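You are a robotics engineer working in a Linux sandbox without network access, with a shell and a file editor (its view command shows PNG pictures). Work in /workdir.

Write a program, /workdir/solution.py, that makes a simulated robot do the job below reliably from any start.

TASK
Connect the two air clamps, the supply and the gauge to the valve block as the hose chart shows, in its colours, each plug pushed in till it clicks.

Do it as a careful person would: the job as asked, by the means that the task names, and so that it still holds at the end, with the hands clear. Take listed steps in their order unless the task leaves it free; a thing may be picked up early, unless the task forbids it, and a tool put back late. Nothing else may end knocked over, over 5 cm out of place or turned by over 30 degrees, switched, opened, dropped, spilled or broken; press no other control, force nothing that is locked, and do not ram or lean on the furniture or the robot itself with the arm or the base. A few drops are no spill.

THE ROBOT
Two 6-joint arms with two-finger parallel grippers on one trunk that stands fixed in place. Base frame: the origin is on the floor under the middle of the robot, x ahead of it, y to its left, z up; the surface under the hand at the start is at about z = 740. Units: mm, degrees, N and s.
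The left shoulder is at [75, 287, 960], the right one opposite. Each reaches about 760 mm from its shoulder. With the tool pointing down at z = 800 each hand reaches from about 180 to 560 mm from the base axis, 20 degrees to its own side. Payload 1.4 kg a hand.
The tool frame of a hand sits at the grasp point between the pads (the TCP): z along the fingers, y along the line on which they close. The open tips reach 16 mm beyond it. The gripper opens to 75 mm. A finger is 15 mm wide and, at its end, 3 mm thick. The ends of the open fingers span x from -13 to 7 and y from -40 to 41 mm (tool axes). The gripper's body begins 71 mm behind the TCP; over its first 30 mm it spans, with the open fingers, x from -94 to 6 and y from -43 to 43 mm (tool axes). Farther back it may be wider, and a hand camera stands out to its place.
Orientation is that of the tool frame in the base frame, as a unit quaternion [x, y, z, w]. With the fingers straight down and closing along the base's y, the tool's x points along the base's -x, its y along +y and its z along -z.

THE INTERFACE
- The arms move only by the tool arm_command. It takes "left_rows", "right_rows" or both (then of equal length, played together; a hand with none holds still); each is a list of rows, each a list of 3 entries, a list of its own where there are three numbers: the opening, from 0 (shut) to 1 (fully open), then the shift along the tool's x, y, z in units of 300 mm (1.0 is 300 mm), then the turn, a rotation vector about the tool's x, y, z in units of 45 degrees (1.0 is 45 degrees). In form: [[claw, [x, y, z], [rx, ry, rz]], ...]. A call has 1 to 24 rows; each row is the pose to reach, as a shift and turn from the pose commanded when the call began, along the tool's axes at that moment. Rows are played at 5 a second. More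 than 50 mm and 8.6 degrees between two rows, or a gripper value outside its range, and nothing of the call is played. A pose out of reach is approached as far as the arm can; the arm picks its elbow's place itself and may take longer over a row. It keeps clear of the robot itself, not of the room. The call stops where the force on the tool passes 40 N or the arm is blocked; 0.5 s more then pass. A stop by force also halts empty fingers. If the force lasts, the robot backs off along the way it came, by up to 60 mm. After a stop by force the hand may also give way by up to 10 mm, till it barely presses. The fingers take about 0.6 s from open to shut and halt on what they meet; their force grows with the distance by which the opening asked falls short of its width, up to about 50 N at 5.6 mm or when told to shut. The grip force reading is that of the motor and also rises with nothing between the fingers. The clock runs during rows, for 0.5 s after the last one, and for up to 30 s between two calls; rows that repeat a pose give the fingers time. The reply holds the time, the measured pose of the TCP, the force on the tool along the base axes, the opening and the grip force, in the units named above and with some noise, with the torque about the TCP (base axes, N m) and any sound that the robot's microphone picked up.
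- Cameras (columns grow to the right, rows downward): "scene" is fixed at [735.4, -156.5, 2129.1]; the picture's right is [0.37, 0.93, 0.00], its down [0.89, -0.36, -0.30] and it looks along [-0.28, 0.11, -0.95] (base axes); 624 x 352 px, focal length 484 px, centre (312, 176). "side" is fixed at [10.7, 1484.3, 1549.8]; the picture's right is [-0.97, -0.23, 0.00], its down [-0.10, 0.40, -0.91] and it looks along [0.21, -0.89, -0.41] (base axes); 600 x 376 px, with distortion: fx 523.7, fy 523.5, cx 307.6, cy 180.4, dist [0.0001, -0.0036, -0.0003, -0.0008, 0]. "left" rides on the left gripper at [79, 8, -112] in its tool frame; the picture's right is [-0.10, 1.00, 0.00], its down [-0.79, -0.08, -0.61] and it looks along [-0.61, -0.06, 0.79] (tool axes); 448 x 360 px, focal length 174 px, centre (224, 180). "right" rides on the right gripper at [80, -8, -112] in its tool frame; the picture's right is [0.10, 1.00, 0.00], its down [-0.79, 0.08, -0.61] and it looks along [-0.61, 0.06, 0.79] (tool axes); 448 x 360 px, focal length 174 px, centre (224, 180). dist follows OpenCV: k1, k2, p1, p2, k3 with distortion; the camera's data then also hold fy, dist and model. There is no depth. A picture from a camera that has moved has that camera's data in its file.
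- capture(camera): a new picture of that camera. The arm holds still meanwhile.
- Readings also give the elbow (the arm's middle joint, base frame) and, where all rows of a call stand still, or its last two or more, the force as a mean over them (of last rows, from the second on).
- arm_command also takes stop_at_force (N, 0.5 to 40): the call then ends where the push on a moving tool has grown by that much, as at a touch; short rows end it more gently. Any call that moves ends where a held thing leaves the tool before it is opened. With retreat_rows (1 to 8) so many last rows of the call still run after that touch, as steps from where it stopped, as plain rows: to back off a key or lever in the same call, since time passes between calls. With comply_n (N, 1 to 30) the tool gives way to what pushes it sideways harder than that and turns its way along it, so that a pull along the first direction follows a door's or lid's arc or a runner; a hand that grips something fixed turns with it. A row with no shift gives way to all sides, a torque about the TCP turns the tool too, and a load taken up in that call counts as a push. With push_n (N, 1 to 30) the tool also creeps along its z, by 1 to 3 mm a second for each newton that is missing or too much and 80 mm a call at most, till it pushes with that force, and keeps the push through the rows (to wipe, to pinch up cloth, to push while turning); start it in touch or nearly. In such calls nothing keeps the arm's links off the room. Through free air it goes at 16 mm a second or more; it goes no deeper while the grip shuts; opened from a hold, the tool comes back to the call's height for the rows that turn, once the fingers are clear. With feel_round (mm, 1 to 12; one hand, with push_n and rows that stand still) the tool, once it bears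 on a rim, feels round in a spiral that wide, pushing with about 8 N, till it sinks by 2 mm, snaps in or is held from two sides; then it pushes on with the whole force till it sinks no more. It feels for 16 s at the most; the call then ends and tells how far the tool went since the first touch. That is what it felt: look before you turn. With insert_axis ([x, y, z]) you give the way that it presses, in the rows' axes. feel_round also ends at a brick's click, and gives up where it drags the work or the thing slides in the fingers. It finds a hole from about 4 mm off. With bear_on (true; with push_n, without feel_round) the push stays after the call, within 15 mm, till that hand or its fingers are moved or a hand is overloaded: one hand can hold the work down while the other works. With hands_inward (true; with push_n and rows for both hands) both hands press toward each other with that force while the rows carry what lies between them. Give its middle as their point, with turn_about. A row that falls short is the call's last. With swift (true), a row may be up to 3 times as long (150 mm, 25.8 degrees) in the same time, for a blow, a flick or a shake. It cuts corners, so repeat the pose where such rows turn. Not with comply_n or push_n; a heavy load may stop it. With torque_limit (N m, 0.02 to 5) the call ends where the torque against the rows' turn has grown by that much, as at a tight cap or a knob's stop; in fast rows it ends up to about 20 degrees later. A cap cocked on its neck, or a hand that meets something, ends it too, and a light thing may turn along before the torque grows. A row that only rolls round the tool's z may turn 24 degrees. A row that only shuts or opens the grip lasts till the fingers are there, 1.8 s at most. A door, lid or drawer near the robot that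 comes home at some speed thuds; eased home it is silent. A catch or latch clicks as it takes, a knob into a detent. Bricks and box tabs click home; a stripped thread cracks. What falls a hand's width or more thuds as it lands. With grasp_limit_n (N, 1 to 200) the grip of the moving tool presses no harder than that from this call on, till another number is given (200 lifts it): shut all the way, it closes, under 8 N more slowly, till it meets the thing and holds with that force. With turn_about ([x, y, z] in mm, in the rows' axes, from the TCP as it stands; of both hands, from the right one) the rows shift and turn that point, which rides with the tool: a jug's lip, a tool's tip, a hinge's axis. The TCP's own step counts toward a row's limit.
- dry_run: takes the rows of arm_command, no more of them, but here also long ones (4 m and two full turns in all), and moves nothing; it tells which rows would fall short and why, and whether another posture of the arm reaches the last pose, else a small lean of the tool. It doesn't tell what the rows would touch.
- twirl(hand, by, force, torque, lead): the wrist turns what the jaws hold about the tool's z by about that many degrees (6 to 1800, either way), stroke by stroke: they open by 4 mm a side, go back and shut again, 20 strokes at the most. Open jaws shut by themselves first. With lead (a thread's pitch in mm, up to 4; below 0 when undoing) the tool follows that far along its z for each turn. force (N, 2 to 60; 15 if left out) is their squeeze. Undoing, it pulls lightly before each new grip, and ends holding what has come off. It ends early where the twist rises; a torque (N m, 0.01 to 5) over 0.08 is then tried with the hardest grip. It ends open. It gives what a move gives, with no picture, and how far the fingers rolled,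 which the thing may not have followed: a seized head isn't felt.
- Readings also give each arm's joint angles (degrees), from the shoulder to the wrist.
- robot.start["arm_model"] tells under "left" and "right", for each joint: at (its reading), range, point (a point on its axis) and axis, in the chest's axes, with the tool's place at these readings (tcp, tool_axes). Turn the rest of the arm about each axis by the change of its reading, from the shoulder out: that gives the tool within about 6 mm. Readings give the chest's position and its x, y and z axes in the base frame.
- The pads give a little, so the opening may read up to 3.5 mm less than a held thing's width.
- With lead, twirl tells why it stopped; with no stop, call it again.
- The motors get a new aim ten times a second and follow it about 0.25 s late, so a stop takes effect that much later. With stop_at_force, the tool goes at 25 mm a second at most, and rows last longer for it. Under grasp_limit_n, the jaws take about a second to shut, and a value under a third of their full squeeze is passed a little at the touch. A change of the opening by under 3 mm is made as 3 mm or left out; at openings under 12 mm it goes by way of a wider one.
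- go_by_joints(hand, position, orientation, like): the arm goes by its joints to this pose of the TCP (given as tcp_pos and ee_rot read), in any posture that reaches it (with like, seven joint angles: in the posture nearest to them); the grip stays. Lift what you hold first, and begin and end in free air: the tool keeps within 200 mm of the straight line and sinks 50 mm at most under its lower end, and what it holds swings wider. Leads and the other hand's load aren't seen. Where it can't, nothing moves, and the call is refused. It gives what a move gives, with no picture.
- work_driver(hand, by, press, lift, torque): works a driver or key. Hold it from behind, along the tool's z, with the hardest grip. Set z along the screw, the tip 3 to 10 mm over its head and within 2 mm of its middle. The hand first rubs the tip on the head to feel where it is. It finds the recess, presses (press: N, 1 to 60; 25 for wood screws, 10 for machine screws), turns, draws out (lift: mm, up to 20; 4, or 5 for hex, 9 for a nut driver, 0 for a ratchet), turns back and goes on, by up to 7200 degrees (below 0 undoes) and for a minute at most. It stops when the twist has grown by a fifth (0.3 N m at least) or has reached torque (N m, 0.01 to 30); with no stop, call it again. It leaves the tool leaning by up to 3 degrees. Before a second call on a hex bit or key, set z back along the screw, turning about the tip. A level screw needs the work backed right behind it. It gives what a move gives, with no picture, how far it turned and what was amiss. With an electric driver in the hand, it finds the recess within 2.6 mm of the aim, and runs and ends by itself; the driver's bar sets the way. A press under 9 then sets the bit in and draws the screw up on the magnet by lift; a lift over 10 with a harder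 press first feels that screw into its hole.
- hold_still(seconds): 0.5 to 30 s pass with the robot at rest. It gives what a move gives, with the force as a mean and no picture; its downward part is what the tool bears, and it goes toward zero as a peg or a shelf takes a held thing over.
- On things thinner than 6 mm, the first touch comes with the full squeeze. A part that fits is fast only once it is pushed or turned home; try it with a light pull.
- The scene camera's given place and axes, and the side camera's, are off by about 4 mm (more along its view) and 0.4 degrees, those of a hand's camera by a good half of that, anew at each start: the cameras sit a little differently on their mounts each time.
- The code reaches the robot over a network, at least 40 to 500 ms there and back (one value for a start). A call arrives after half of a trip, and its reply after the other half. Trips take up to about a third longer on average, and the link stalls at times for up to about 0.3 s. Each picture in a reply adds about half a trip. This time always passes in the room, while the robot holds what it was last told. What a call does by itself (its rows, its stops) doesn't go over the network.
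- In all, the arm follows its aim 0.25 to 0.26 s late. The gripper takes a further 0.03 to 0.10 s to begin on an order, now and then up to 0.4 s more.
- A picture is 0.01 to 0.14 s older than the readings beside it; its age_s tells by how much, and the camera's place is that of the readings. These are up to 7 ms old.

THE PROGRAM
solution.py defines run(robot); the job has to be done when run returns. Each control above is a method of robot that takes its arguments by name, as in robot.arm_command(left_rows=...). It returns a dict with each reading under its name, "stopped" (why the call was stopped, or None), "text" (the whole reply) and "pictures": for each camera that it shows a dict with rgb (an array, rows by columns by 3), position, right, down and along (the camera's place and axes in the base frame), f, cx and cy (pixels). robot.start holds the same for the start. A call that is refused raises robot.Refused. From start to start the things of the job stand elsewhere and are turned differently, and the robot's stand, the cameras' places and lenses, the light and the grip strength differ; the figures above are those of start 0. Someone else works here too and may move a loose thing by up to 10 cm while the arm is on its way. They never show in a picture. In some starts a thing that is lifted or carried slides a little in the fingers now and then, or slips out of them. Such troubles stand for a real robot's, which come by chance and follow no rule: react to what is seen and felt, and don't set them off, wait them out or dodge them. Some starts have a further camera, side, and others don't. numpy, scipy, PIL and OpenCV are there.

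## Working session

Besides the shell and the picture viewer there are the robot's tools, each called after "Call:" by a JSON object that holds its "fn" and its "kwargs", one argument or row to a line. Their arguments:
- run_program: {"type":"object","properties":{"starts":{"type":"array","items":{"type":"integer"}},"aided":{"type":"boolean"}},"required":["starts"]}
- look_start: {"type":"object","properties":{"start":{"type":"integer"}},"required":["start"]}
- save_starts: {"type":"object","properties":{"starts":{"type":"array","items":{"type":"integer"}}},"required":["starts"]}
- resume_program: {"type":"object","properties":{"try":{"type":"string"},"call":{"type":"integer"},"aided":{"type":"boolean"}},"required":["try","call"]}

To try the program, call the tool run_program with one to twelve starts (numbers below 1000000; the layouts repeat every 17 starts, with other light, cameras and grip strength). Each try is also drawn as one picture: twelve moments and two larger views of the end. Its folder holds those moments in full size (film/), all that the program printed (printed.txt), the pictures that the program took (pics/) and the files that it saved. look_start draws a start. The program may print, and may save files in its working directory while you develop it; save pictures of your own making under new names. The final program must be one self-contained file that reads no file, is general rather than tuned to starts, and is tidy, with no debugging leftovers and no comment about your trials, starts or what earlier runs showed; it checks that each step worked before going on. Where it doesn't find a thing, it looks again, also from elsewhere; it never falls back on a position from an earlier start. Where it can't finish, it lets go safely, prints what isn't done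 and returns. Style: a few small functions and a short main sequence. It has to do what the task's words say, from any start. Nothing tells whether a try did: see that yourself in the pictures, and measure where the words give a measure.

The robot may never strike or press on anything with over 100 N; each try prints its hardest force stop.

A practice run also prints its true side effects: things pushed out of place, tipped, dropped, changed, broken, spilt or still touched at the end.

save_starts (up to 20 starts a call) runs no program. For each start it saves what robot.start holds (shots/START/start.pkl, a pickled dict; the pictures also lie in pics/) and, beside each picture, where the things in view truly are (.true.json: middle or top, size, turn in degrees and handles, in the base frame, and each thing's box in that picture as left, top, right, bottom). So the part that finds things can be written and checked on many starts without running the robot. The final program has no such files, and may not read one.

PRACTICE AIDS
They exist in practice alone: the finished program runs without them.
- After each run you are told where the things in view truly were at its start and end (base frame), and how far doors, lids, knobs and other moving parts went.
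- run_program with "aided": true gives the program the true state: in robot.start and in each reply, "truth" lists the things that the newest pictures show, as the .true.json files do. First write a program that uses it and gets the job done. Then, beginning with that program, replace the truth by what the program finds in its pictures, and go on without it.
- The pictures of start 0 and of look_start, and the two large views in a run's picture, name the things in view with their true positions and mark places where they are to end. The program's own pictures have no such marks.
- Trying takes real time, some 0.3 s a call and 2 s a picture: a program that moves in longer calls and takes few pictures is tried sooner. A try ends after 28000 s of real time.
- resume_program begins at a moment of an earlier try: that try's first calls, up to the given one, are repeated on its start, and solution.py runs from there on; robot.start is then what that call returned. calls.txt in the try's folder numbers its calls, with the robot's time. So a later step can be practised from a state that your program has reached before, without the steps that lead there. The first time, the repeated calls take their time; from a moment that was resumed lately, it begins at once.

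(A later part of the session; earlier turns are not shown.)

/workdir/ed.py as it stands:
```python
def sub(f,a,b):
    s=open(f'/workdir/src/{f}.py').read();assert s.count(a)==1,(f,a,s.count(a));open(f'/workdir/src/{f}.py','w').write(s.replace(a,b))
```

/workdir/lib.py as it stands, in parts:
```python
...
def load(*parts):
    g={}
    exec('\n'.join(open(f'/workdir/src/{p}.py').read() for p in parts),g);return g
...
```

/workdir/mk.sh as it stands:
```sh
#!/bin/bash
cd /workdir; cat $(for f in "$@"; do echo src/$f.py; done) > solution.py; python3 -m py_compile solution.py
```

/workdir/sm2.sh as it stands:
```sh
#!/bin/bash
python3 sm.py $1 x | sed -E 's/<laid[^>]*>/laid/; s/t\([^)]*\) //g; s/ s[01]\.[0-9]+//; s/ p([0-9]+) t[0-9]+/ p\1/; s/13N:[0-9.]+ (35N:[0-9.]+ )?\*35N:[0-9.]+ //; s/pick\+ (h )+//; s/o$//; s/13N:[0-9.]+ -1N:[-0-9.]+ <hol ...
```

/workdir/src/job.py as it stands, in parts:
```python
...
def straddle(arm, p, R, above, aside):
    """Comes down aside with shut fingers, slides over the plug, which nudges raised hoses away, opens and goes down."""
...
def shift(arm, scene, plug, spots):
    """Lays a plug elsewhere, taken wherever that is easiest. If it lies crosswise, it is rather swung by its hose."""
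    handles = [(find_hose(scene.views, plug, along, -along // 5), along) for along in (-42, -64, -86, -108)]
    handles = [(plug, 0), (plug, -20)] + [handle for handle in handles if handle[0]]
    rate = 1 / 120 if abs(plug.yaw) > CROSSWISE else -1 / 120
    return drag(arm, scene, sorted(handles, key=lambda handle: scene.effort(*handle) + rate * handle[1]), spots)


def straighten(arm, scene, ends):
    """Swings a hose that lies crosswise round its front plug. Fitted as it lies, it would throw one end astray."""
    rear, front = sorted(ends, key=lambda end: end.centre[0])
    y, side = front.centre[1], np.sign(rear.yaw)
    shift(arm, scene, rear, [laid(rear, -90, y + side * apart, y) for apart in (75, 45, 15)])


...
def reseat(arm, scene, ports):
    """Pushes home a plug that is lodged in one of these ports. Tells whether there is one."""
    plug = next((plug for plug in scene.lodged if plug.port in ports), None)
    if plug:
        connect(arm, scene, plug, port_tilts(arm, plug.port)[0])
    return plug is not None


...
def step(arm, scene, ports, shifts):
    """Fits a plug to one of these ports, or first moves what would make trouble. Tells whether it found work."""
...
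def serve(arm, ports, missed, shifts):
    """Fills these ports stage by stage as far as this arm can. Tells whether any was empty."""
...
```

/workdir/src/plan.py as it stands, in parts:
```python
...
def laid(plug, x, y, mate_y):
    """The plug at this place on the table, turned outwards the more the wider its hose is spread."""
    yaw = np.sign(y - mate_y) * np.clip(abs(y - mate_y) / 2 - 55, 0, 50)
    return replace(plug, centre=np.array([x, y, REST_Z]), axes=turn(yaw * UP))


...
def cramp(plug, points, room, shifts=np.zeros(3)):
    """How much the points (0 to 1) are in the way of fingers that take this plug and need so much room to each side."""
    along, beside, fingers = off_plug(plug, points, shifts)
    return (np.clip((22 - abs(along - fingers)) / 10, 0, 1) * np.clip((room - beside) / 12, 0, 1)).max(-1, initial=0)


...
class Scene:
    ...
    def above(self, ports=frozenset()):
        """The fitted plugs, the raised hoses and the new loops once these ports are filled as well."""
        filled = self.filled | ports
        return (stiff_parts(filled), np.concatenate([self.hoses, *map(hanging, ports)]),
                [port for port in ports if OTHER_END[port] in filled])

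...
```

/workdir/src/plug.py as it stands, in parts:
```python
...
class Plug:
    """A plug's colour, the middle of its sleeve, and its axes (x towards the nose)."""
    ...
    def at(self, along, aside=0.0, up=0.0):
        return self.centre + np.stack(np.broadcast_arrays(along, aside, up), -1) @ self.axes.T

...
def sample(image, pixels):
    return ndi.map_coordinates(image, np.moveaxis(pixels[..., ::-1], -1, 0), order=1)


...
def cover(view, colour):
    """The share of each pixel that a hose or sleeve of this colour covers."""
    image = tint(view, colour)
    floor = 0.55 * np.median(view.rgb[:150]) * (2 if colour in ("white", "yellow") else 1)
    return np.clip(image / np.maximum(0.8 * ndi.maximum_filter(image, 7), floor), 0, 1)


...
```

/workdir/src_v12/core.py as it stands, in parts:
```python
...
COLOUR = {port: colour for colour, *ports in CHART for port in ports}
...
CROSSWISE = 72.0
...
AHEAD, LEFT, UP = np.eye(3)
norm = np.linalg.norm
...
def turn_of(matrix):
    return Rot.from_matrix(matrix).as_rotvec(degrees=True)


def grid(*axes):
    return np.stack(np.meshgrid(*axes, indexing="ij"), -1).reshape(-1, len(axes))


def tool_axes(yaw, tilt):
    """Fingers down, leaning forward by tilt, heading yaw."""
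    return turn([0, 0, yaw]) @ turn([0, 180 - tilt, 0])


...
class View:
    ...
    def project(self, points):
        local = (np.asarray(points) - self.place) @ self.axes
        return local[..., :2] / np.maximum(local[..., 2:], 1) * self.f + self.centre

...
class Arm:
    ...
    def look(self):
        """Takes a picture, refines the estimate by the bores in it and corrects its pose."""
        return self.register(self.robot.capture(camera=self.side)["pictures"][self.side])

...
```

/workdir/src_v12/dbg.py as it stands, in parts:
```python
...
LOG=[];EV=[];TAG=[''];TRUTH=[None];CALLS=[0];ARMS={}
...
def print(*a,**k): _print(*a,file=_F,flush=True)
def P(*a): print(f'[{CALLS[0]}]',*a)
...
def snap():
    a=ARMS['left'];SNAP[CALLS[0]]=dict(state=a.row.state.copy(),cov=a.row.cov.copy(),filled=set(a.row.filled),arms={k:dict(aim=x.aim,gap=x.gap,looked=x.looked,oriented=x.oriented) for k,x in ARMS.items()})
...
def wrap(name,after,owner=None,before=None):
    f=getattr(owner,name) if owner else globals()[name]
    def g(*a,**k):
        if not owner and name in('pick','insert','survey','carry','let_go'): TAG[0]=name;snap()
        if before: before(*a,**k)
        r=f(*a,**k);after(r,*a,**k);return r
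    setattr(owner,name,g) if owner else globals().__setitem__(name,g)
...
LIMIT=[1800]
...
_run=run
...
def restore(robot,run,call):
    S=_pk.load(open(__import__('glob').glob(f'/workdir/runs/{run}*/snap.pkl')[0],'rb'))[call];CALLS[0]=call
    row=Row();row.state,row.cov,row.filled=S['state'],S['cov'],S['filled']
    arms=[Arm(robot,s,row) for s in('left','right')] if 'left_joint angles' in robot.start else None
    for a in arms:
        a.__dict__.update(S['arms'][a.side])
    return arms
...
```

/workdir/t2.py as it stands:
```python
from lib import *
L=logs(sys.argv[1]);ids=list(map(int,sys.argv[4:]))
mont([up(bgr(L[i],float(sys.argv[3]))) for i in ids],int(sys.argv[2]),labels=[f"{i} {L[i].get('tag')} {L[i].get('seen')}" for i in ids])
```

```bash
cd /workdir && d=$(ls -d runs/064_start255*); grep -v -E "wob|push|touch|links" $d/dbg.txt | sed -n '261,330p' | cut -c1-170; python3 t2.py 064_start255 3 1.3 87 89 90 91 92 94 95 96 99
```

```text
[526] CONNECT blue [-114  -64] y41 d6 s0.85 -> 7 tilt 30
[529]    again blue [-114  -65] y41 d9 s0.85 pic 90
[529]    out [ 5 -6  0]
[533]    aside [ 5 -6  0] lean [ 2.0  1.2 -3.3]
[535]   pick (0, 30.0) True [-124.5  -76.2  761.9] [  0.6   0.7  40.8] w13.6 t962
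[536]   carry [-77.0 -69.0 792.3] 792 err [-18.9 -10.2  -6.1] w 13.6
[539]   held None w 13.6 ports [7] pic 91
[539]  insert 7 False
[540]   carry [-93.5 -68.6 755.5] 782 err [13.9 -1.2 11.8] w 13.6
[540]   laid blue [-80 -66] y11 d-0 s0.85
[548] SURVEY right pic 92 [0, 1, 2, 3, 4, 5, 6, 9, 10] t985
        blue [-65 -68] y29 d8 s0.63 -> 7 e0.26 c0.26
        white [ -73 -265] y-6 d1 s0.80 -> 8 e0.00 c0.00
        white [ -79 -322] y9 d1 s0.93 -> 11 e0.00 c2.07
[551] CONNECT blue [-65 -68] y29 d8 s0.63 -> 7 tilt 30
[554]    again blue [-63 -71] y24 d6 s0.63 pic 95
[558]    aside [ 0  0  0] lean [-0.7 -0.4 -3.3]
[560]   pick (0, 30.0) True [-75.1 -74.6 761.2] [ 0.3 -0.5 24.5] w13.4 t1010
[561]   carry [-77.0 -69.0 792.3] 792 err [-8.2 -0.8 -2.3] w 13.4
[564]   held None w 13.4 ports [7] pic 96
[564]  insert 7 False
[565]   carry [-93.5 -68.6 755.5] 782 err [11.7 -1.7 10.9] w 13.4
[565]   laid blue [-80 -66] y11 d-0 s0.63
[573] SURVEY right pic 97 [0, 1, 2, 3, 4, 5, 6, 9, 10] t1033
        blue [-129   87] y-46 d-8 s0.28 -> None e1.29 
        blue [-62 -67] y24 d6 s0.62 -> 7 e0.50 c0.50
        white [ -72 -266] y-6 d1 s0.94 -> 8 e0.00 c0.00
        white [ -78 -323] y9 d1 s0.94 -> 11 e0.00 c2.08
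[576] CONNECT blue [-62 -67] y24 d6 s0.62 -> 7 tilt 30
[579]    again blue [-62 -73] y17 d9 s0.62 pic 100
[579]    out [-45  -6   0]
[583]    aside [ 0  0  0] lean [ 1.7 -0.3 -3.4]
[585]   pick (0, 30.0) True [-109.4  -79.7  765.6] [ 0.9 -1.0 18.0] w13.4 t1059
[585]    lane [-35 -24   0]
[586]   carry [-112.0  -93.0  792.3] 792 err [ 4.9  7.4 -2.7] w 13.4
[589]   held None w 13.4 ports [7] pic 101
[589]  insert 7 False
[590]   carry [-93.5 -68.6 755.5] 782 err [ 8.9 -0.3 10.3] w 13.4
[590]   laid blue [-80 -66] y11 d-0 s0.62
[598] SURVEY right pic 102 [0, 1, 2, 3, 4, 5, 6, 9, 10] t1082
        blue [-58 -63] y27 d9 s0.54 -> 7 e0.00 c0.00
        white [ -73 -266] y-6 d1 s0.93 -> 8 e0.00 c0.00
        white [ -78 -322] y9 d1 s0.91 -> 11 e0.00 c2.09
[601] CONNECT blue [-58 -63] y27 d9 s0.54 -> 7 tilt 30
[604]    again blue [-58 -64] y26 d8 s0.54 pic 105
[604]    out [-15 -42   0]
[609]    aside [ 0  0  0] lean [-3.8 -3.7 -8.4]
[611]   pick (0, 30.0) True [-75.9 -92.5 769.3] [ 2.6 -2.0 27.8] w13.6 t1110
[611]    lane [ -5 -27   0]
[612]   carry [-82.0 -96.0 792.3] 792 err [-0.6 11.7 -1.0] w 13.6
[615]   held None w 13.4 ports [7] pic 106
[615]  insert 7 False
[616]   carry [-93.5 -68.6 755.5] 782 err [ 10.3   0.1  10.3] w 13.4
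[616]   laid blue [-80 -66] y11 d-0 s0.54
[624] SURVEY right pic 107 [0, 1, 2, 3, 4, 5, 6, 9, 10] t1133
        blue [-68 -66] y29 d9 s0.61 -> 7 e0.21 c0.21
        white [ -72 -265] y-6 d1 s0.83 -> 8 e0.00 c0.00
        white [ -78 -323] y8 d2 s0.92 -> 11 e0.00 c2.07
[627] CONNECT blue [-68 -66] y29 d9 s0.61 -> 7 tilt 30
[630]    again blue [-68 -67] y27 d10 s0.61 pic 110
[634]    aside [ 0  0  0] lean [ 3.0  1.8  1.4]
[636]   pick (0, 30.0) True [-80.6 -73.4 761.4] [-0.1  0.6 26.9] w13.4 t1158
[637]   carry [-77.0 -69.0 792.3] 792 err [-6.9 -2.4 -1.8] w 13.4
[640]   held None w 13.4 ports [7] pic 111
[640]  insert 7 False
[641]   carry [-93.5 -68.6 755.5] 782 err [ 9.1 -1.9 10.8] w 13.3
[641]   laid blue [-80 -66] y11 d-0 s0.61
[649] SURVEY right pic 112 [0, 1, 2, 3, 4, 5, 6, 9, 10] t1181
        blue [-66 -69] y23 d6 s0.54 -> 7 e0.38 c0.38
        white [ -73 -265] y-6 d1 s0.95 -> 8 e0.00 c0.00
```

View /workdir/v.png

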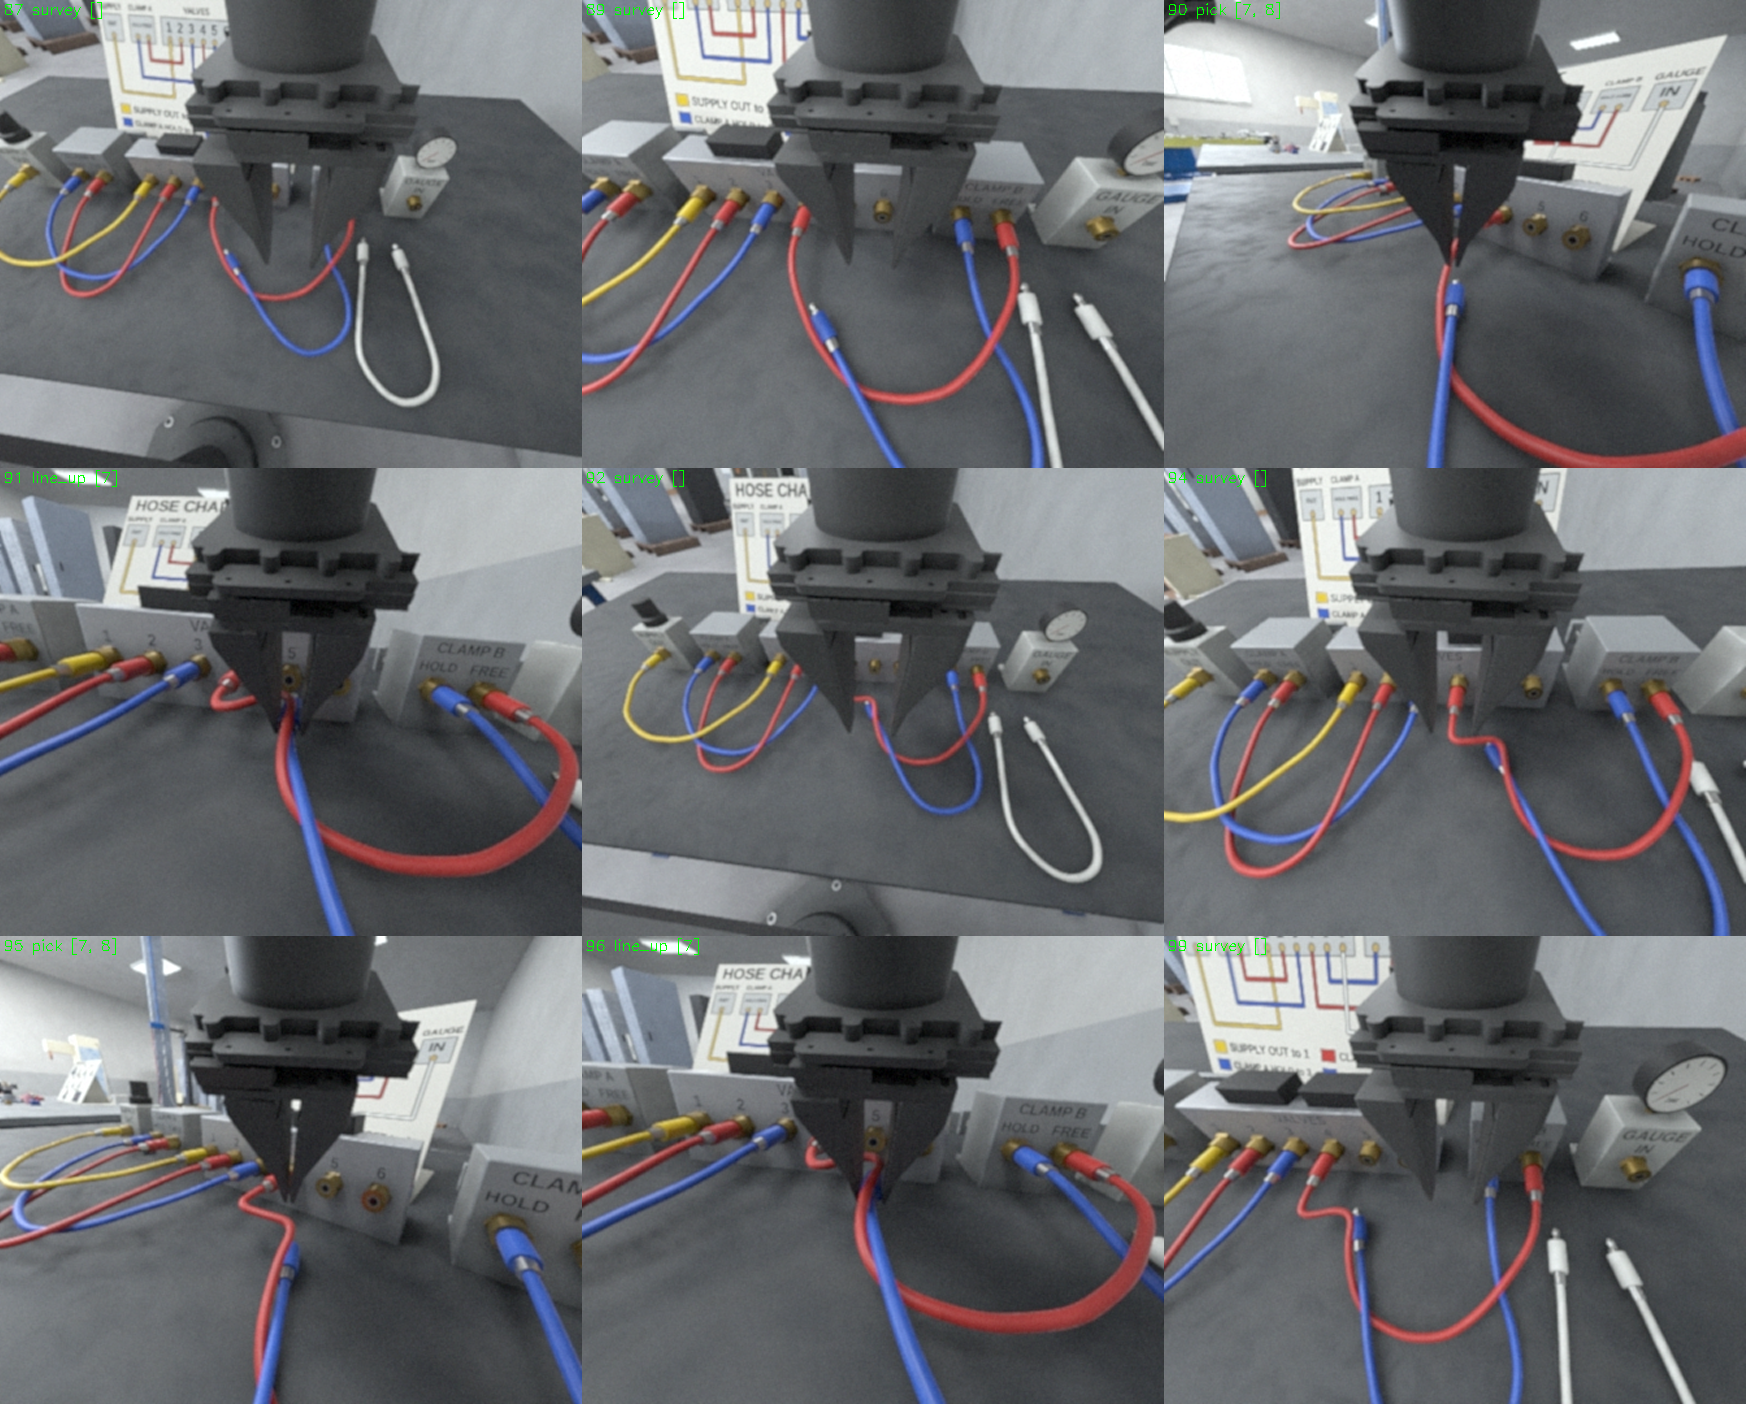

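```bash
cd /workdir && cp -r src src_v13 && python3 - <<'E'
import pickle,glob
for r in ('064_start255','064_start289','064_start306'):
    S=pickle.load(open(glob.glob(f'runs/{r}*/snap.pkl')[0],'rb'));print(r,sorted(S))
E
./sm2.sh 064_start289 | head -60; ./sm2.sh 064_start306; cat ed.py
```

```text
064_start255 [19, 40, 49, 50, 52, 71, 81, 82, 84, 95, 105, 106, 114, 116, 123, 136, 145, 146, 149, 150, 152, 165, 174, 175, 188, 190, 196, 215, 223, 224, 226, 237, 245, 246, 260, 262, 273, 281, 282, 295, 297, 303, 312, 321, 322, 335, 337, 366, 375, 376, 378, 389, 397, 398, 411, 413, 422, 430, 431, 447, 449, 456, 465, 475, 476, 484, 486, 497, 506, 507, 515, 517, 526, 535, 536, 539, 540, 542, 551, 560, 561, 564, 565, 567, 576, 585, 586, 589, 590, 592, 601, 611, 612, 615, 616, 618, 627, 636, 637, 640, 641, 643, 652, 660, 661, 664, 665, 667, 676, 684, 685, 688, 689, 691, 700, 711, 712, 715, 716, 718, 727, 737, 738, 741, 742, 744, 753, 763, 764, 767, 768, 770, 779, 788, 789, 792, 793, 795, 804, 813, 814, 817, 818, 820, 829, 838, 839, 842, 843, 845, 854, 862, 863, 866, 867, 870, 877, 886, 896, 897, 900, 901, 903, 912, 920, 921, 924, 925, 927, 936, 947, 948, 951, 952, 954, 963, 973, 974, 977, 978, 980]
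064_start289 [19, 40, 49, 50, 52, 71, 82, 83, 85, 96, 105, 106, 122, 124, 131, 152, 160, 161, 163, 176, 186, 187, 212, 214, 233, 241, 242, 244, 255, 263, 264, 272, 274, 285, 293, 294, 302, 304, 313, 321, 322, 330, 332, 387, 396, 397, 399, 416, 425, 426, 428, 439, 451, 452, 465, 467, 484, 494, 495, 497, 515, 529, 531, 549, 562, 563, 565, 583, 593, 595, 604, 610, 612, 630, 642, 644, 653, 659, 662, 671, 680, 681, 689, 691, 702, 711, 712, 734, 736, 745, 754, 755, 758, 759, 761, 770, 780, 781, 784, 785, 787, 796, 806, 807, 810, 811, 813, 822, 830, 831, 834, 835, 837, 846, 855, 856, 859, 860, 862, 871, 880, 881, 884, 885, 887, 896, 906, 907, 910, 911, 913, 922, 931, 932, 935, 936, 938, 947, 959, 960, 975, 977, 988, 997, 998, 1012, 1014, 1023, 1032, 1033, 1044, 1046, 1053, 1071, 1081, 1082, 1084]
064_start306 [19, 40, 48, 49, 51, 70, 79, 80, 82, 93, 101, 102, 123, 125, 132, 145, 154, 155, 163, 165, 174, 182, 183, 199, 201, 212, 220, 221, 229, 231, 240, 249, 250, 258, 260, 277, 286, 287, 289, 300, 308, 309, 317, 319, 328, 336, 337, 346, 348, 355, 366, 374, 375, 383, 385, 396, 404, 405, 418, 420, 429, 437, 439, 448, 456, 457, 460, 461, 463, 472, 482, 483, 512, 514, 525, 534, 535, 548, 550, 559, 567, 568, 576, 578, 585]
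[25] R p8 S white [-50 -229] y-12 to white [-110 -253] y0 s0.88 pick+ laid 
[58] R p12 S red [-35 3] y-11 to red [-80 -21] y0 s0.73 pick+ laid 
[91] R p16 C red [-64 -85] y9 -> 10 miss OK
[130] R p22 
[137] L p25 S red [-111 26] y4 to red [-110 -4] y-7 s0.95 pick+ laid 
[169] L p29 C blue [-77 162] y-2 -> 5 miss miss OK
[220] L p36 S yellow [-105 267] y67 to yellow [-110 243] y0 s0.89 pick+ laid 
[338] L p55 S yellow [-227 361] y109 to yellow [-90 459] y0 s0.79 pick-42+ laid THUD 
[405] L p59 S yellow [-3 340] y50 d20 to yellow [-80 292] y0 s0.64 pick-42+ laid THUD 
[473] L p68 S yellow [-16 131] y-61 to yellow [-80 275] y27 s0.70 pick+ laid 
[503] L p72 S yellow [-23 207] y-15 d14 to yellow [-80 279] y30 s0.54 a(-35,-45) SLIP pick-42FAIL 
[537] L p76 S yellow [-22 202] y-15 d15 to yellow [-80 286] y33 s0.52 a(-35,30) pick-64+ laid 
[571] L p80 S yellow [-30 209] y-11 d21 to yellow [-80 269] y25 s0.58 a(-30,-33) pick-20FAIL 
[601] L p84 C yellow [-24 203] y-15 d18 -> 0 a(-35,-33) pickFAIL 
[618] L p88 S yellow [-24 206] y-10 d18 to yellow [-80 272] y26 s0.52 a(-35,24) pick-64FAIL 
[650] L p92 C yellow [-21 209] y-3 d18 -> 0 a(-35,48) pickFAIL 
[697] R p101 C blue [-92 -150] y36 -> 9 miss OK
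[742] R p107 C blue [-115 -67] y39 -> 7 a(10,-6) pick+ h0 NOlaid 
[767] R p112 C blue [-57 -68] y28 -> 7 pick+ h0 NOlaid 
[793] R p117 C blue [-62 -68] y23 -> 7 pick+ LANE(-30,-27) h0 NOlaid 
[819] R p122 C blue [-66 -68] y25 -> 7 pick+ LANE(-20,-30) h0 NOlaid 
[843] R p127 C blue [-65 -68] y26 -> 7 pick+ h0 NOlaid 
[868] R p132 C blue [-62 -66] y22 -> 7 pick+ LANE(-30,-27) h0 NOlaid 
[893] R p137 C blue [-63 -67] y25 -> 7 pick+ LANE(-20,-27) h0 NOlaid 
[919] R p142 C blue [-65 -68] y26 -> 7 pick+ h0 NOlaid 
[944] R p147 C blue [-64 -67] y23 -> 7 F40 a(5,-24) pick+ LANE(0,-30) h h h OK
[1052] R p165 
[1059] L p168 S yellow [-21 210] y-2 d17 to yellow [-80 270] y25 s0.59 a(-35,33) pick-86+ laid 
Traceback (most recent call last):
TimeoutError
FILLED [1, 2, 3, 4, 5, 6, 7, 8, 9, 10, 11] cpu 157 wall 01:43:38
[25] R p8 S white [-49 -229] y-12 to white [-110 -253] y0 s0.94 pick+ laid 
[57] R p12 S red [-35 4] y-10 to red [-80 -20] y0 s0.79 pick+ laid 
[88] R p16 C red [-69 -85] y9 -> 10 miss OK
[131] R p22 
[171] L p30 C blue [-58 255] y43 -> 1 13N:-1.2 -1N:-32.6 <holds 1 False> h OK
[266] L p46 S yellow [-199 375] y99 to yellow [-90 462] y0 s0.79 pick-108+ laid 
[354] L p60 
[426] R p73 C blue [-116 -66] y40 -> 7 a(10,-6) F40 pickFAIL 
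[445] R p77 C blue [-105 -56] y45 -> 7 a(0,-18) pick+ h0 NOlaid 
[469] R p82 C blue [-66 -68] y27 -> 7 a(10,-18) pick+ LANE(5,-24) h h h miss OK
[584] R p100 
[591] L p103 
FILLED [0, 1, 2, 3, 4, 5, 6, 7, 8, 9, 10, 11] cpu 88 wall 01:22:52
def sub(f,a,b):
    s=open(f'/workdir/src/{f}.py').read();assert s.count(a)==1,(f,a,s.count(a));open(f'/workdir/src/{f}.py','w').write(s.replace(a,b))
```

```bash
cd /workdir && python3 t2.py 064_start289 4 1.05 19 25 29 36 40 45 50 55 58 59 63 68 && d=$(ls -d runs/064_start289*) && grep -v -E "wob|push|touch|links|held|again|carry|!" $d/dbg.txt | sed -n '30,125p' | grep -E "SURVEY|yellow|SHIFT|CONNECT" | cut -c1-130
```

```text
[91] SURVEY right pic 16 [] t124
[96] CONNECT red [-64 -85] y9 d-0 s0.86 -> 10 tilt 30
[130] SURVEY right pic 22 [10] t200
[137] SURVEY left pic 25 [10] t215
        yellow [-140  407] y33 d-0 s0.89 -> 0 e0.00 c2.31
        yellow [-107  340] y41 d4 s0.91 -> 3 e0.00 c0.00
[144] SHIFT red [-111   26] y4 d-1 s0.95 to red [-110   -4] y-7 d-0 s0.95
[169] SURVEY left pic 29 [10] t252
        yellow [-139  406] y34 d2 s0.84 -> 0 e0.00 c2.28
        yellow [-106  338] y41 d8 s0.83 -> 3 e0.00 c0.00
[176] CONNECT blue [-77 162] y-2 d-0 s0.88 -> 5 tilt 30
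[220] SURVEY left pic 36 [5, 10] t352
        yellow [-182  319] y65 d5 s0.93 -> 0 e0.00 c1.09
        yellow [-105  267] y67 d5 s0.89 -> 3 e0.00 c0.00
[225] SHIFT yellow [-105  267] y67 d5 s0.89 to yellow [-110  243] y0 d-0 s0.89
[242]   laid yellow [-110  243] y0 d-0 s0.89
[250] SURVEY left pic 40 [5, 10] t391
        yellow [-190  302] y61 d2 s0.91 -> 0 e0.00 c0.93
        yellow [-113  257] y59 d5 s0.88 -> 3 e0.00 c0.00
[255] CONNECT blue [-60 203] y28 d1 s0.87 -> 1 tilt 30
[280] SURVEY left pic 45 [1, 5, 10] t445
        yellow [-210  328] y82 d5 s0.85 -> 0 e0.00 c3.08
        yellow [-140  326] y92 d16 s0.89 -> 3 e0.00 c0.00
[285] CONNECT red [-118  120] y9 d0 s0.96 -> 2 tilt 30
[310] SURVEY left pic 50 [1, 2, 5, 10] t499
        yellow [-139  384] y106 d13 s0.83 -> 3 e0.00 c0.00
        yellow [-228  360] y109 d3 s0.86 -> 0 e0.00 c4.00
[313] CONNECT red [-98  11] y-42 d3 s0.83 -> 4 tilt 30
```

View /workdir/v.png

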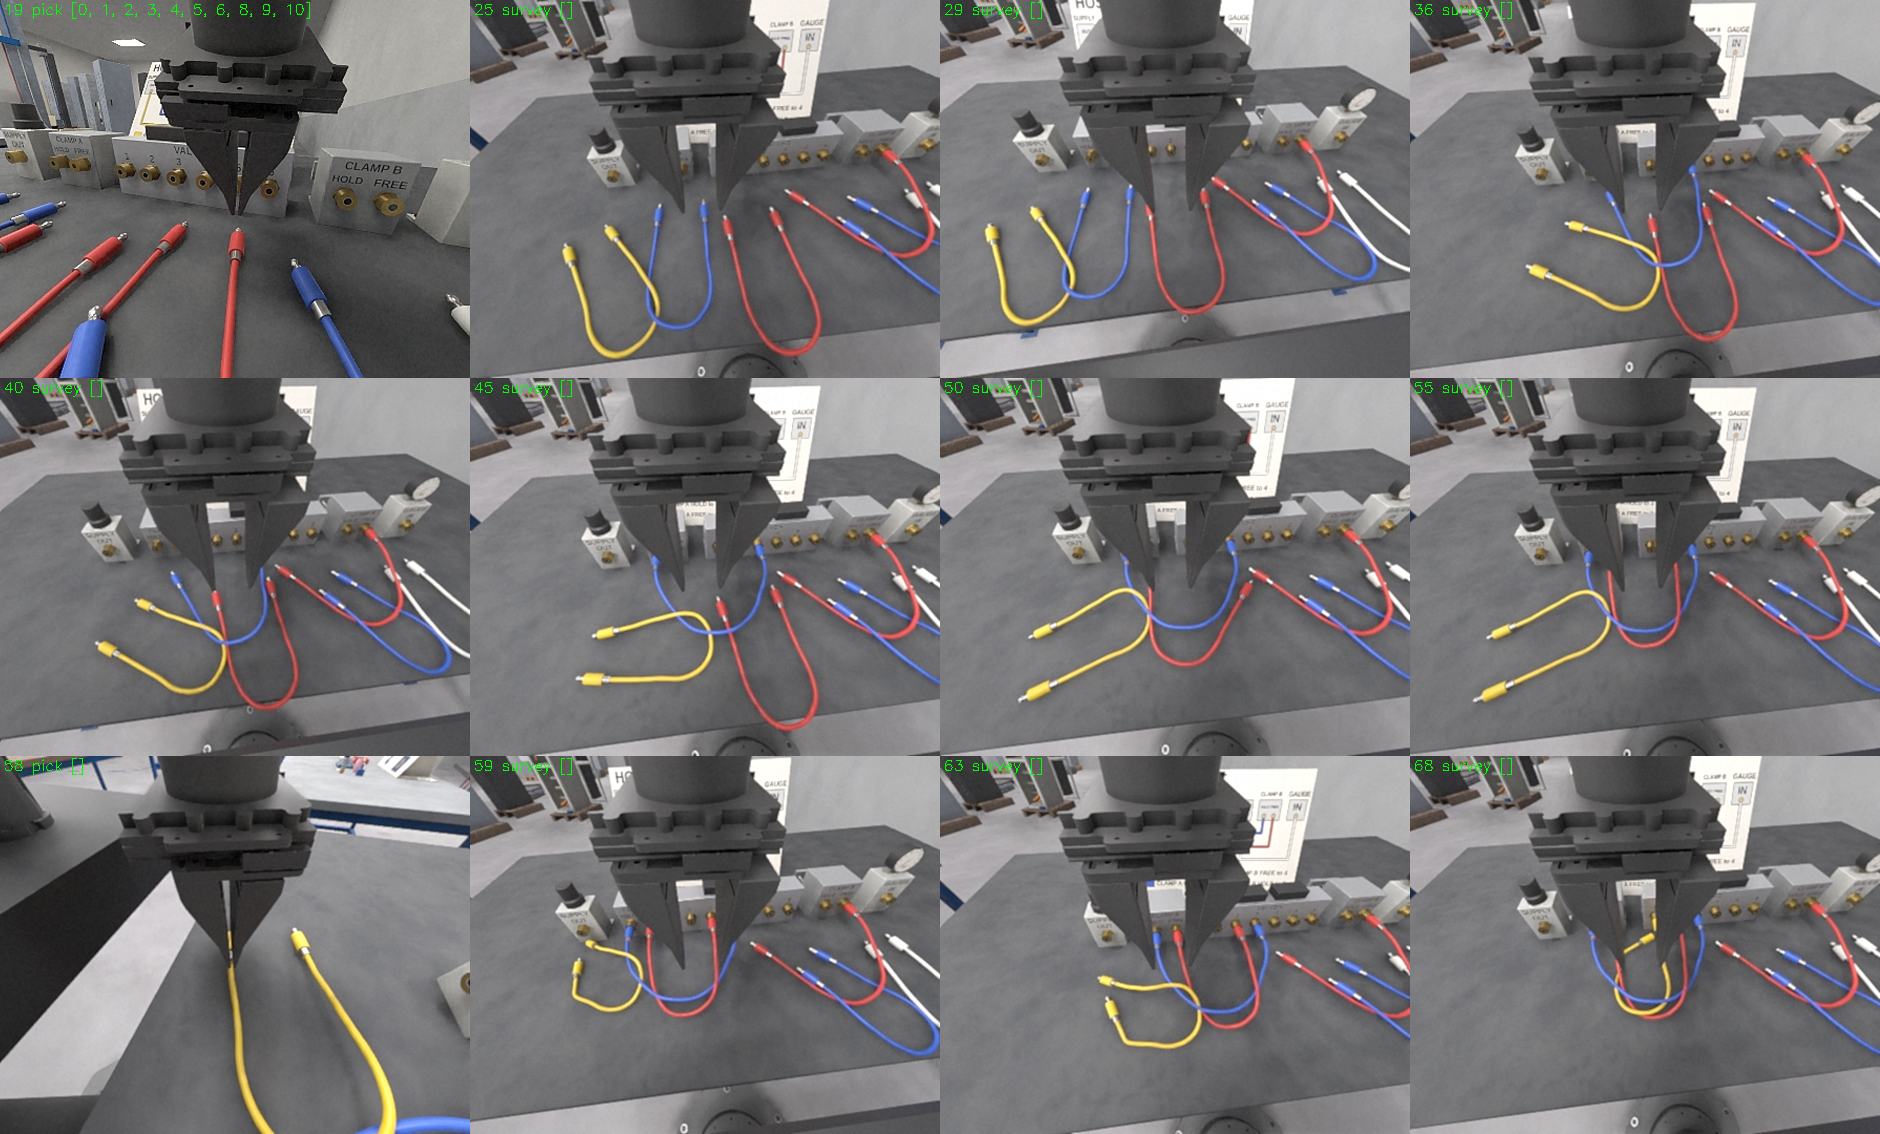

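```bash
cd /workdir && for d in runs/063* runs/064_start{136,255,272,289,306}; do echo "== $d"; grep -E "SURVEY left|^ +yellow|SHIFT yellow|pick \(-" $d/dbg.txt | awk '/SURVEY/{printf "\n%s", gensub(/.*pic [0-9]+ (\[[^]]*\]).*/,"\\1",1); next} /SHIFT/{printf " SHIFT"; next} /pick/{printf " %s%s%s", $3,$4,$5; next} {printf " %s", gensub(/.*yellow (\[[^]]*\] y-?[0-9]+).*/,"\\1",1)}' | grep -vE "^\[(0|10\])" | head -9; done 2>&1 | cut -c1-120 | head -150
```

```text
== runs/063_start102

[5, 10] [-172  339] y64 [-97 286] y66
[1, 5, 10] [-176  337] y69 [-109  320] y82
[1, 2, 5, 10] [-100  386] y96 [-190  380] y95
[1, 2, 4, 5, 10] [-100  387] y96 [-190  380] y95 SHIFT (-108,10)True
[1, 2, 4, 5, 10] [-105  451] y3 [-128  270] y-28
[1, 2, 3, 4, 5, 10] [-106  289] y44
== runs/063_start119

[5, 10] [-172  338] y64 [-97 287] y66
[1, 5, 10] [-177  335] y70 [-115  321] y85
[1, 2, 5, 10] [-194  384] y96 [-107  383] y96
[1, 2, 4, 5, 10] [-194  385] y96 [-107  385] y96 SHIFT (-108,10)True
[1, 2, 4, 5, 10] [-103  447] y3 [-144  255] y-35
[1, 2, 3, 4, 5, 10] [-107  289] y46
== runs/063_start136

[5, 10] [-173  343] y64 [-98 291] y66
[1, 5, 10] [-177  338] y70 [-109  321] y83
[1, 2, 5, 10] [-101  386] y96 [-192  381] y96
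[1, 2, 4, 5, 10] [-101  388] y95 [-191  381] y97 SHIFT (-108,0)False
[1, 2, 4, 5, 10] [-101  388] y94 [-191  382] y96 SHIFT (-86,0)False
[1, 2, 4, 5, 10] [-101  388] y96 [-190  381] y100
[1, 2, 3, 4, 5, 10] [ 12  84] y9 SHIFT (-64,22)False
[1, 2, 3, 4, 5, 10] [  16  271] y31 SHIFT (-86,30)False
== runs/063_start153

[5, 10] [-173  337] y64 [-98 284] y66
[1, 5, 10] [-177  337] y69 [-108  320] y82
[1, 2, 5, 10] [-102  386] y96 [-193  381] y96
[1, 2, 4, 5, 10] [-101  387] y96 [-192  380] y96 SHIFT (-108,10)True
[1, 2, 4, 5, 10] [-108  454] y4 [-129  274] y-27
[1, 2, 3, 4, 5, 10] [-109  290] y45
== runs/063_start170

[5, 10] [-178  328] y64 [-102  277] y65
[1, 5, 10] [-183  330] y70 [-128  322] y89
[1, 2, 5, 10] [-123  384] y104 [-205  370] y98
[1, 2, 4, 5, 10] [-123  386] y104 [-204  373] y99 SHIFT (-108,0)True
[1, 2, 4, 5, 10] [-103  439] y7 [-142  247] y-33
[1, 2, 3, 4, 5, 10] [-107  286] y44
== runs/063_start187

[5, 10] [-173  336] y63 [-98 282] y64
[1, 5, 10] [-177  336] y70 [-112  320] y84
[1, 2, 5, 10] [-104  384] y97 [-193  380] y96
[1, 2, 4, 5, 10] [-104  385] y96 [-193  380] y96 SHIFT (-108,0)True
[1, 2, 4, 5, 10] [-109  445] y7 [-144  246] y-34
[1, 2, 3, 4, 5, 10] [-111  294] y47
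== runs/063_start204

[5, 10] [-174  337] y64 [-98 285] y66
[1, 5, 10] [-178  337] y70 [-106  319] y80
[1, 2, 5, 10] [-194  382] y92 [-101  380] y93
[1, 2, 4, 5, 10] [-193  382] y92 [-101  380] y93 SHIFT (-108,10)True
[1, 2, 4, 5, 10] [-101  444] y3 [-137  256] y-32
[1, 2, 3, 4, 5, 10] [-108  292] y45
== runs/063_start221

[5, 10] [-167  336] y63 [-93 286] y65
[5, 10] [-173  338] y64 [-96 287] y66
[1, 5, 10] [-172  333] y69 [-114  320] y87
[1, 2, 5, 10] [-109  388] y100 [-194  383] y99
[1, 2, 4, 5, 10] [-109  389] y99 [-194  383] y100 SHIFT (-108,0)True
[1, 2, 4, 5, 10] [-112  453] y10 [-90 312] y-7
[1, 2, 3, 4, 5, 10] [-104  301] y46 [ 10  85] y9
== runs/063_start238

[5, 10] [-181  326] y64 [-104  275] y65
[1, 5, 10] [-185  332] y72 [-125  322] y89
[1, 2, 5, 10] [-120  385] y103 [-205  375] y98
[1, 2, 4, 5, 10] [-120  386] y102 [-204  377] y99 SHIFT (-108,0)True
[1, 2, 4, 5, 10] [-109  443] y4 [-129  259] y-28
[1, 2, 3, 4, 5, 10] [-107  287] y44
== runs/063_start85

[5, 10] [-171  337] y63 [-96 284] y64
[1, 5, 10] [-176  336] y69 [-110  320] y83
[1, 2, 5, 10] [-102  385] y97 [-190  381] y95
[1, 2, 4, 5, 10] [-102  386] y96 [-190  380] y95 SHIFT (-108,10)True
[1, 2, 4, 5, 10] [-104  453] y3 [-150  257] y-36
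[1, 2, 3, 4, 5, 10] [-110  291] y47
== runs/064_start136

[5, 10] [-169  338] y63 [-96 286] y66
[1, 5, 10] [-175  338] y69 [-111  322] y84
[1, 2, 5, 10] [-103  384] y96 [-191  383] y94
[1, 2, 4, 5, 10] [-103  384] y96 [-191  383] y94 SHIFT (-108,0)True
[1, 2, 4, 5, 10] [-86 453] y3 [-137  257] y-37
[1, 2, 3, 4, 5, 10] [-102  295] y45
== runs/064_start255

[5, 10] [-173  330] y64 [-98 280] y65
[5, 10] [-173  328] y64 [-97 277] y65 SHIFT
[5, 10] [-184  314] y60 [-110  265] y59
[1, 5, 10] [-194  335] y78 [-121  329] y85
[1, 2, 5, 10] [-118  389] y98 [-214  374] y103
[1, 2, 5, 10] [-118  390] y97 [-214  376] y105
[1, 2, 4, 5, 10] [-117  390] y97 [-213  375] y103 SHIFT (-86,0)True
[1, 2, 4, 5, 10] [-87 450] y1 [-64 326] y-5
== runs/064_start272

[5, 10] [-170  338] y63 [-96 284] y65
[1, 5, 10] [-176  341] y69 [-110  326] y82
[1, 2, 5, 10] [-101  388] y95 [-188  383] y94
[1, 2, 4, 5, 10] [-101  389] y94 [-188  383] y94 SHIFT (-108,0)True
[1, 2, 4, 5, 10] [-89 462] y7 [-90 292] y-20
[1, 2, 3, 4, 5, 10] [-103  295] y45
== runs/064_start289

[5, 10] [-182  319] y65 [-105  267] y67 SHIFT
[5, 10] [-190  302] y61 [-113  257] y59
[1, 5, 10] [-210  328] y82 [-140  326] y92
[1, 2, 5, 10] [-139  384] y106 [-228  360] y109
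[1, 2, 4, 5, 10] [-139  384] y106 [-227  361] y109 SHIFT (-42,0)True
[1, 2, 4, 5, 10] [-63 354] y11 [ -3 340] y50 SHIFT (-42,38)True
[1, 2, 4, 5, 10] [-79 343] y58 [-136  329] y26
[1, 2, 3, 4, 5, 10] [-16 131] y-61 SHIFT
== runs/064_start306

[5, 10] [-173  336] y63 [-98 283] y65
[1, 5, 10] [-180  333] y71 [-120  321] y87
[1, 2, 5, 10] [-115  386] y102 [-200  375] y99
[1, 2, 4, 5, 10] [-114  387] y102 [-199  375] y99 SHIFT (-108,0)True
[1, 2, 4, 5, 10] [-88 461] y3 [-113  279] y-28
[1, 2, 3, 4, 5, 10] [-101  285] y41
```

```bash
cd /workdir && cat > t31.py <<'E'
import glob,re,collections
OE={0:3,1:5,2:4,6:10,7:9,8:11};res=collections.defaultdict(list)
for f in sorted(glob.glob('runs/0[456]*/dbg.txt')):
    st=int(re.search(r'start(\d+)',f)[1]);run=f[5:8]
    for blk in open(f).read().split('SURVEY')[1:]:
        fl=re.search(r'\[[^]]*\]',blk)[0]
        pl={int(m[4]):(m[0],int(m[1]),int(m[2]),int(m[3])) for m in re.findall(r'\n {8}(\w+) \[ *(-?\d+) +(-?\d+)\] y(-?\d+) d\S+ s\S+ -> (\d+)',blk)}
        for a,b in OE.items():
            if a in pl and b in pl and min(abs(pl[a][3]),abs(pl[b][3]))>42:
                res[st%17].append((run,st,fl,pl[a],pl[b]))
for k in sorted(res):
    if k: 
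        seen=set()
        for r in res[k]:
            if (r[0],r[1],r[3][0]) not in seen: print(k,*r)
            seen.add((r[0],r[1],r[3][0]))
E
python3 t31.py
```

```text
2 054 19 [5, 10] ('yellow', -137, 374, 62) ('yellow', -67, 337, 64)
2 058 53 [5, 10] ('yellow', -133, 377, 62) ('yellow', -61, 338, 64)
3 056 37 [] ('red', -123, 92, 47) ('red', -64, 33, 54)
3 058 54 [] ('red', -117, 97, 43) ('red', -63, 32, 51)
3 059 71 [] ('red', -118, 97, 43) ('red', -65, 36, 49)
6 054 23 [0, 1, 2, 3, 4, 5, 6, 7, 10] ('white', -62, -291, -55) ('white', -139, -349, -58)
6 056 40 [0, 1, 2, 3, 4, 5, 6, 7, 10] ('white', -53, -295, -57) ('white', -131, -355, -57)
6 058 57 [0, 1, 2, 3, 4, 5, 6, 7, 10] ('white', -60, -302, -48) ('white', -129, -355, -56)
6 059 74 [0, 1, 2, 3, 4, 5, 6, 7, 10] ('white', -56, -301, -58) ('white', -127, -358, -56)
10 064 95 [10] ('white', 22, 363, 75) ('white', 23, -93, -75)
```

```bash
cd /workdir && python3 - <<'E'
from ed import sub
sub('job','''def pick(arm, scene, plug, along, tilt):
    """Takes a plug, presses it flat on the table if its hose props it up, and draws it out from under what is above.

    A thin hose is taken with the fingertips right down on the table. Tells whether the grip has the right width.
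    """''','''def in_fingers(view, colour, tilt):
    """Where a plug should be that was taken at this tilt."""
    p, R = view.tool
    axes = R @ tool_axes(0, tilt).T
    return Plug(colour, p + 11.5 * R[:, 2] + 8 * axes[:, 0], axes)


def snagged(view, colour, tilt):
    """Whether another hose is caught between the fingers, on top of the held plug."""
    sleeve = view.project(in_fingers(view, colour, tilt).at(*grid(np.arange(-10, 11, 5), [-4, 0, 4], [6]).T))
    return any(sample(cover(view, other), sleeve).mean() > 0.25 for other in set(COLOUR.values()) - {colour, "white"})


def pick(arm, scene, plug, along, tilt):
    """Takes a plug, presses it flat on the table if its hose props it up, and draws it out from under what is above.

    A thin hose is taken with the fingertips right down on the table. Tells whether it holds that and nothing else.
    """''')
sub('job','''    p = p - deeper * UP
    lean = straddle(arm, p, R, above, out * (cramp(plug, scene.hoses, 25, along * plug.axes[:, 0]) > 0.1))
''','''    p, cramped = p - deeper * UP, cramp(plug, scene.hoses, 25, along * plug.axes[:, 0]) > 0.1
    lean = straddle(arm, p, R, above, out * cramped)
''')
sub('job','''    thinnest = 11.5 if along == 0 else 3.2
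''','''    if cramped and along == 0 and snagged(arm.look(), plug.colour, tilt):
        scene.missed.append(plug.at(0))
        return False
    thinnest = 11.5 if along == 0 else 3.2
''')
sub('job','''    """A plug that was taken at this tilt, in the tool's frame, if it sits well and no other hose is caught with it."""
    p, R = view.tool
    axes = R @ tool_axes(0, tilt).T
    guess = Plug(colour, p + 11.5 * R[:, 2] + 8 * axes[:, 0], axes)
    sleeve = view.project(guess.at(*grid(np.arange(-10, 11, 5), [-4, 0, 4], [6]).T))
    if any(sample(cover(view, other), sleeve).mean() > 0.25 for other in set(COLOUR.values()) - {colour, "white"}):
        return None
''','''    """A plug that was taken at this tilt, in the tool's frame, if it sits well."""
    (p, R), guess = view.tool, in_fingers(view, colour, tilt)
''')
sub('job','norm(turn_of(plug.axes @ axes.T)) > 14','norm(turn_of(plug.axes @ guess.axes.T)) > 14')
sub('job','''def straighten(arm, scene, ends):
    """Swings a hose that lies crosswise round its front plug. Fitted as it lies, it would throw one end astray."""
    rear, front = sorted(ends, key=lambda end: end.centre[0])
    y, side = front.centre[1], np.sign(rear.yaw)
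    shift(arm, scene, rear, [laid(rear, -90, y + side * apart, y) for apart in (75, 45, 15)])
''','''def straighten(arm, scene, shifts):
    """Swings a hose that lies crosswise round and outwards, lest it throw one end astray. Tells whether it tried."""
    for rear in (plug for plug in scene.plugs if plug.port is not None and plug.centre[0] < plug.mate.centre[0]):
        y, side = rear.mate.centre[1], np.sign(rear.yaw)
        spots = [laid(rear, -90, y + side * apart, y) for apart in (135, 105, 75, 45, 15)]
        if abs(rear.yaw + rear.mate.yaw) > 2 * CROSSWISE and shifts[rear.port] < 4 and shift(arm, scene, rear, spots):
            shifts[rear.port] += 1
            return True
    return False
''')
sub('job','''    if min(abs(end.yaw) for end in ends) > CROSSWISE and shifts[plug.port] < 4:
        straighten(arm, scene, ends)
        shifts[plug.port] += 1
        return True
''','')
sub('job','''        busy = (reseat(arm, scene, empty) or step(arm, scene, due, shifts)
''','''        busy = (reseat(arm, scene, empty) or straighten(arm, scene, shifts) or step(arm, scene, due, shifts)
''')
sub('job','''    rate = 1 / 120 if abs(plug.yaw) > CROSSWISE else -1 / 120
''','''    rate = 1 / 120 if abs(plug.yaw) > CROSSWISE - 8 else -1 / 120
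''')
sub('job','''    """Swings a fitted hose towards this empty port if its free plug is out of sight or reach. Tells whether it tried."""''',
'''    """Swings a fitted hose towards this port if its free plug is out of sight or reach. Tells whether it tried."""''')
sub('plug','''    """Pieces of the far half of a plug's hose, the farthest first: the other plug as if in line, and how far along it."""''',
'''    """Pieces of the far half of a plug's hose, farthest first: the other plug as if in line, and how far along it."""''')
sub('dbg',"wrap('fetch',","wrap('snagged',lambda r,v,c,t:P('   SNAGGED' if r else '   free','pic',len(LOG)-1))\nwrap('fetch',")
E
grep -n "def laid" -A4 src/plan.py; awk 'length>120{print FILENAME": "FNR}' src/{core,plug,plan,job}.py
cat > src/r2.py <<'E'

def main(robot):
    if robot.start['clock']<10: return _run(robot)
    arms=restore(robot,*RESUME);LIMIT[0]=robot.start['clock']+400
    serve(arms[1],{6,7,9},[],np.zeros(12))
RESUME=('064_start255',517)
E
./mk.sh core plug plan job dbg r2; sed -n '515,519p' runs/064_start255/calls.txt | cut -c1-150
```

```text
103:def laid(plug, x, y, mate_y):
104-    """The plug at this place on the table, turned outwards the more the wider its hose is spread."""
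105-    yaw = np.sign(y - mate_y) * np.clip(abs(y - mate_y) / 2 - 55, 0, 50)
106-    return replace(plug, centre=np.array([x, y, REST_Z]), axes=turn(yaw * UP))
107-
515 923.7 s arm_command
516 925.1 s arm_command
517 926.8 s arm_command
518 928.8 s arm_command
519 929.2 s capture
```

```bash
cd /workdir && python3 - <<'E'
from ed import sub
sub('job','''def shift(arm, scene, plug, spots):
    """Lays a plug elsewhere, taken wherever that is easiest. If it lies crosswise, it is rather swung by its hose."""''','''def shift(arm, scene, plug, spots, swing=False):
    """Lays a plug elsewhere, taken wherever that is easiest. To swing it round, it is rather taken by its hose."""''')
sub('job','''    rate = 1 / 120 if abs(plug.yaw) > CROSSWISE - 8 else -1 / 120
''','''    rate = 1 / 120 if swing or abs(plug.yaw) > CROSSWISE else -1 / 120
''')
sub('job','''        if abs(rear.yaw + rear.mate.yaw) > 2 * CROSSWISE and shifts[rear.port] < 4 and shift(arm, scene, rear, spots):
''','''        crosswise = abs(rear.yaw + rear.mate.yaw) > 2 * CROSSWISE
        if crosswise and shifts[rear.port] < 4 and shift(arm, scene, rear, spots, swing=True):
''')
sub('dbg',"wrap('shift',lambda *a:None,before=lambda arm,sc,p,a:","wrap('shift',lambda *a,**k:None,before=lambda arm,sc,p,a,**k:")
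E
./mk.sh core plug plan job dbg r2
```

```text
(no output)
```

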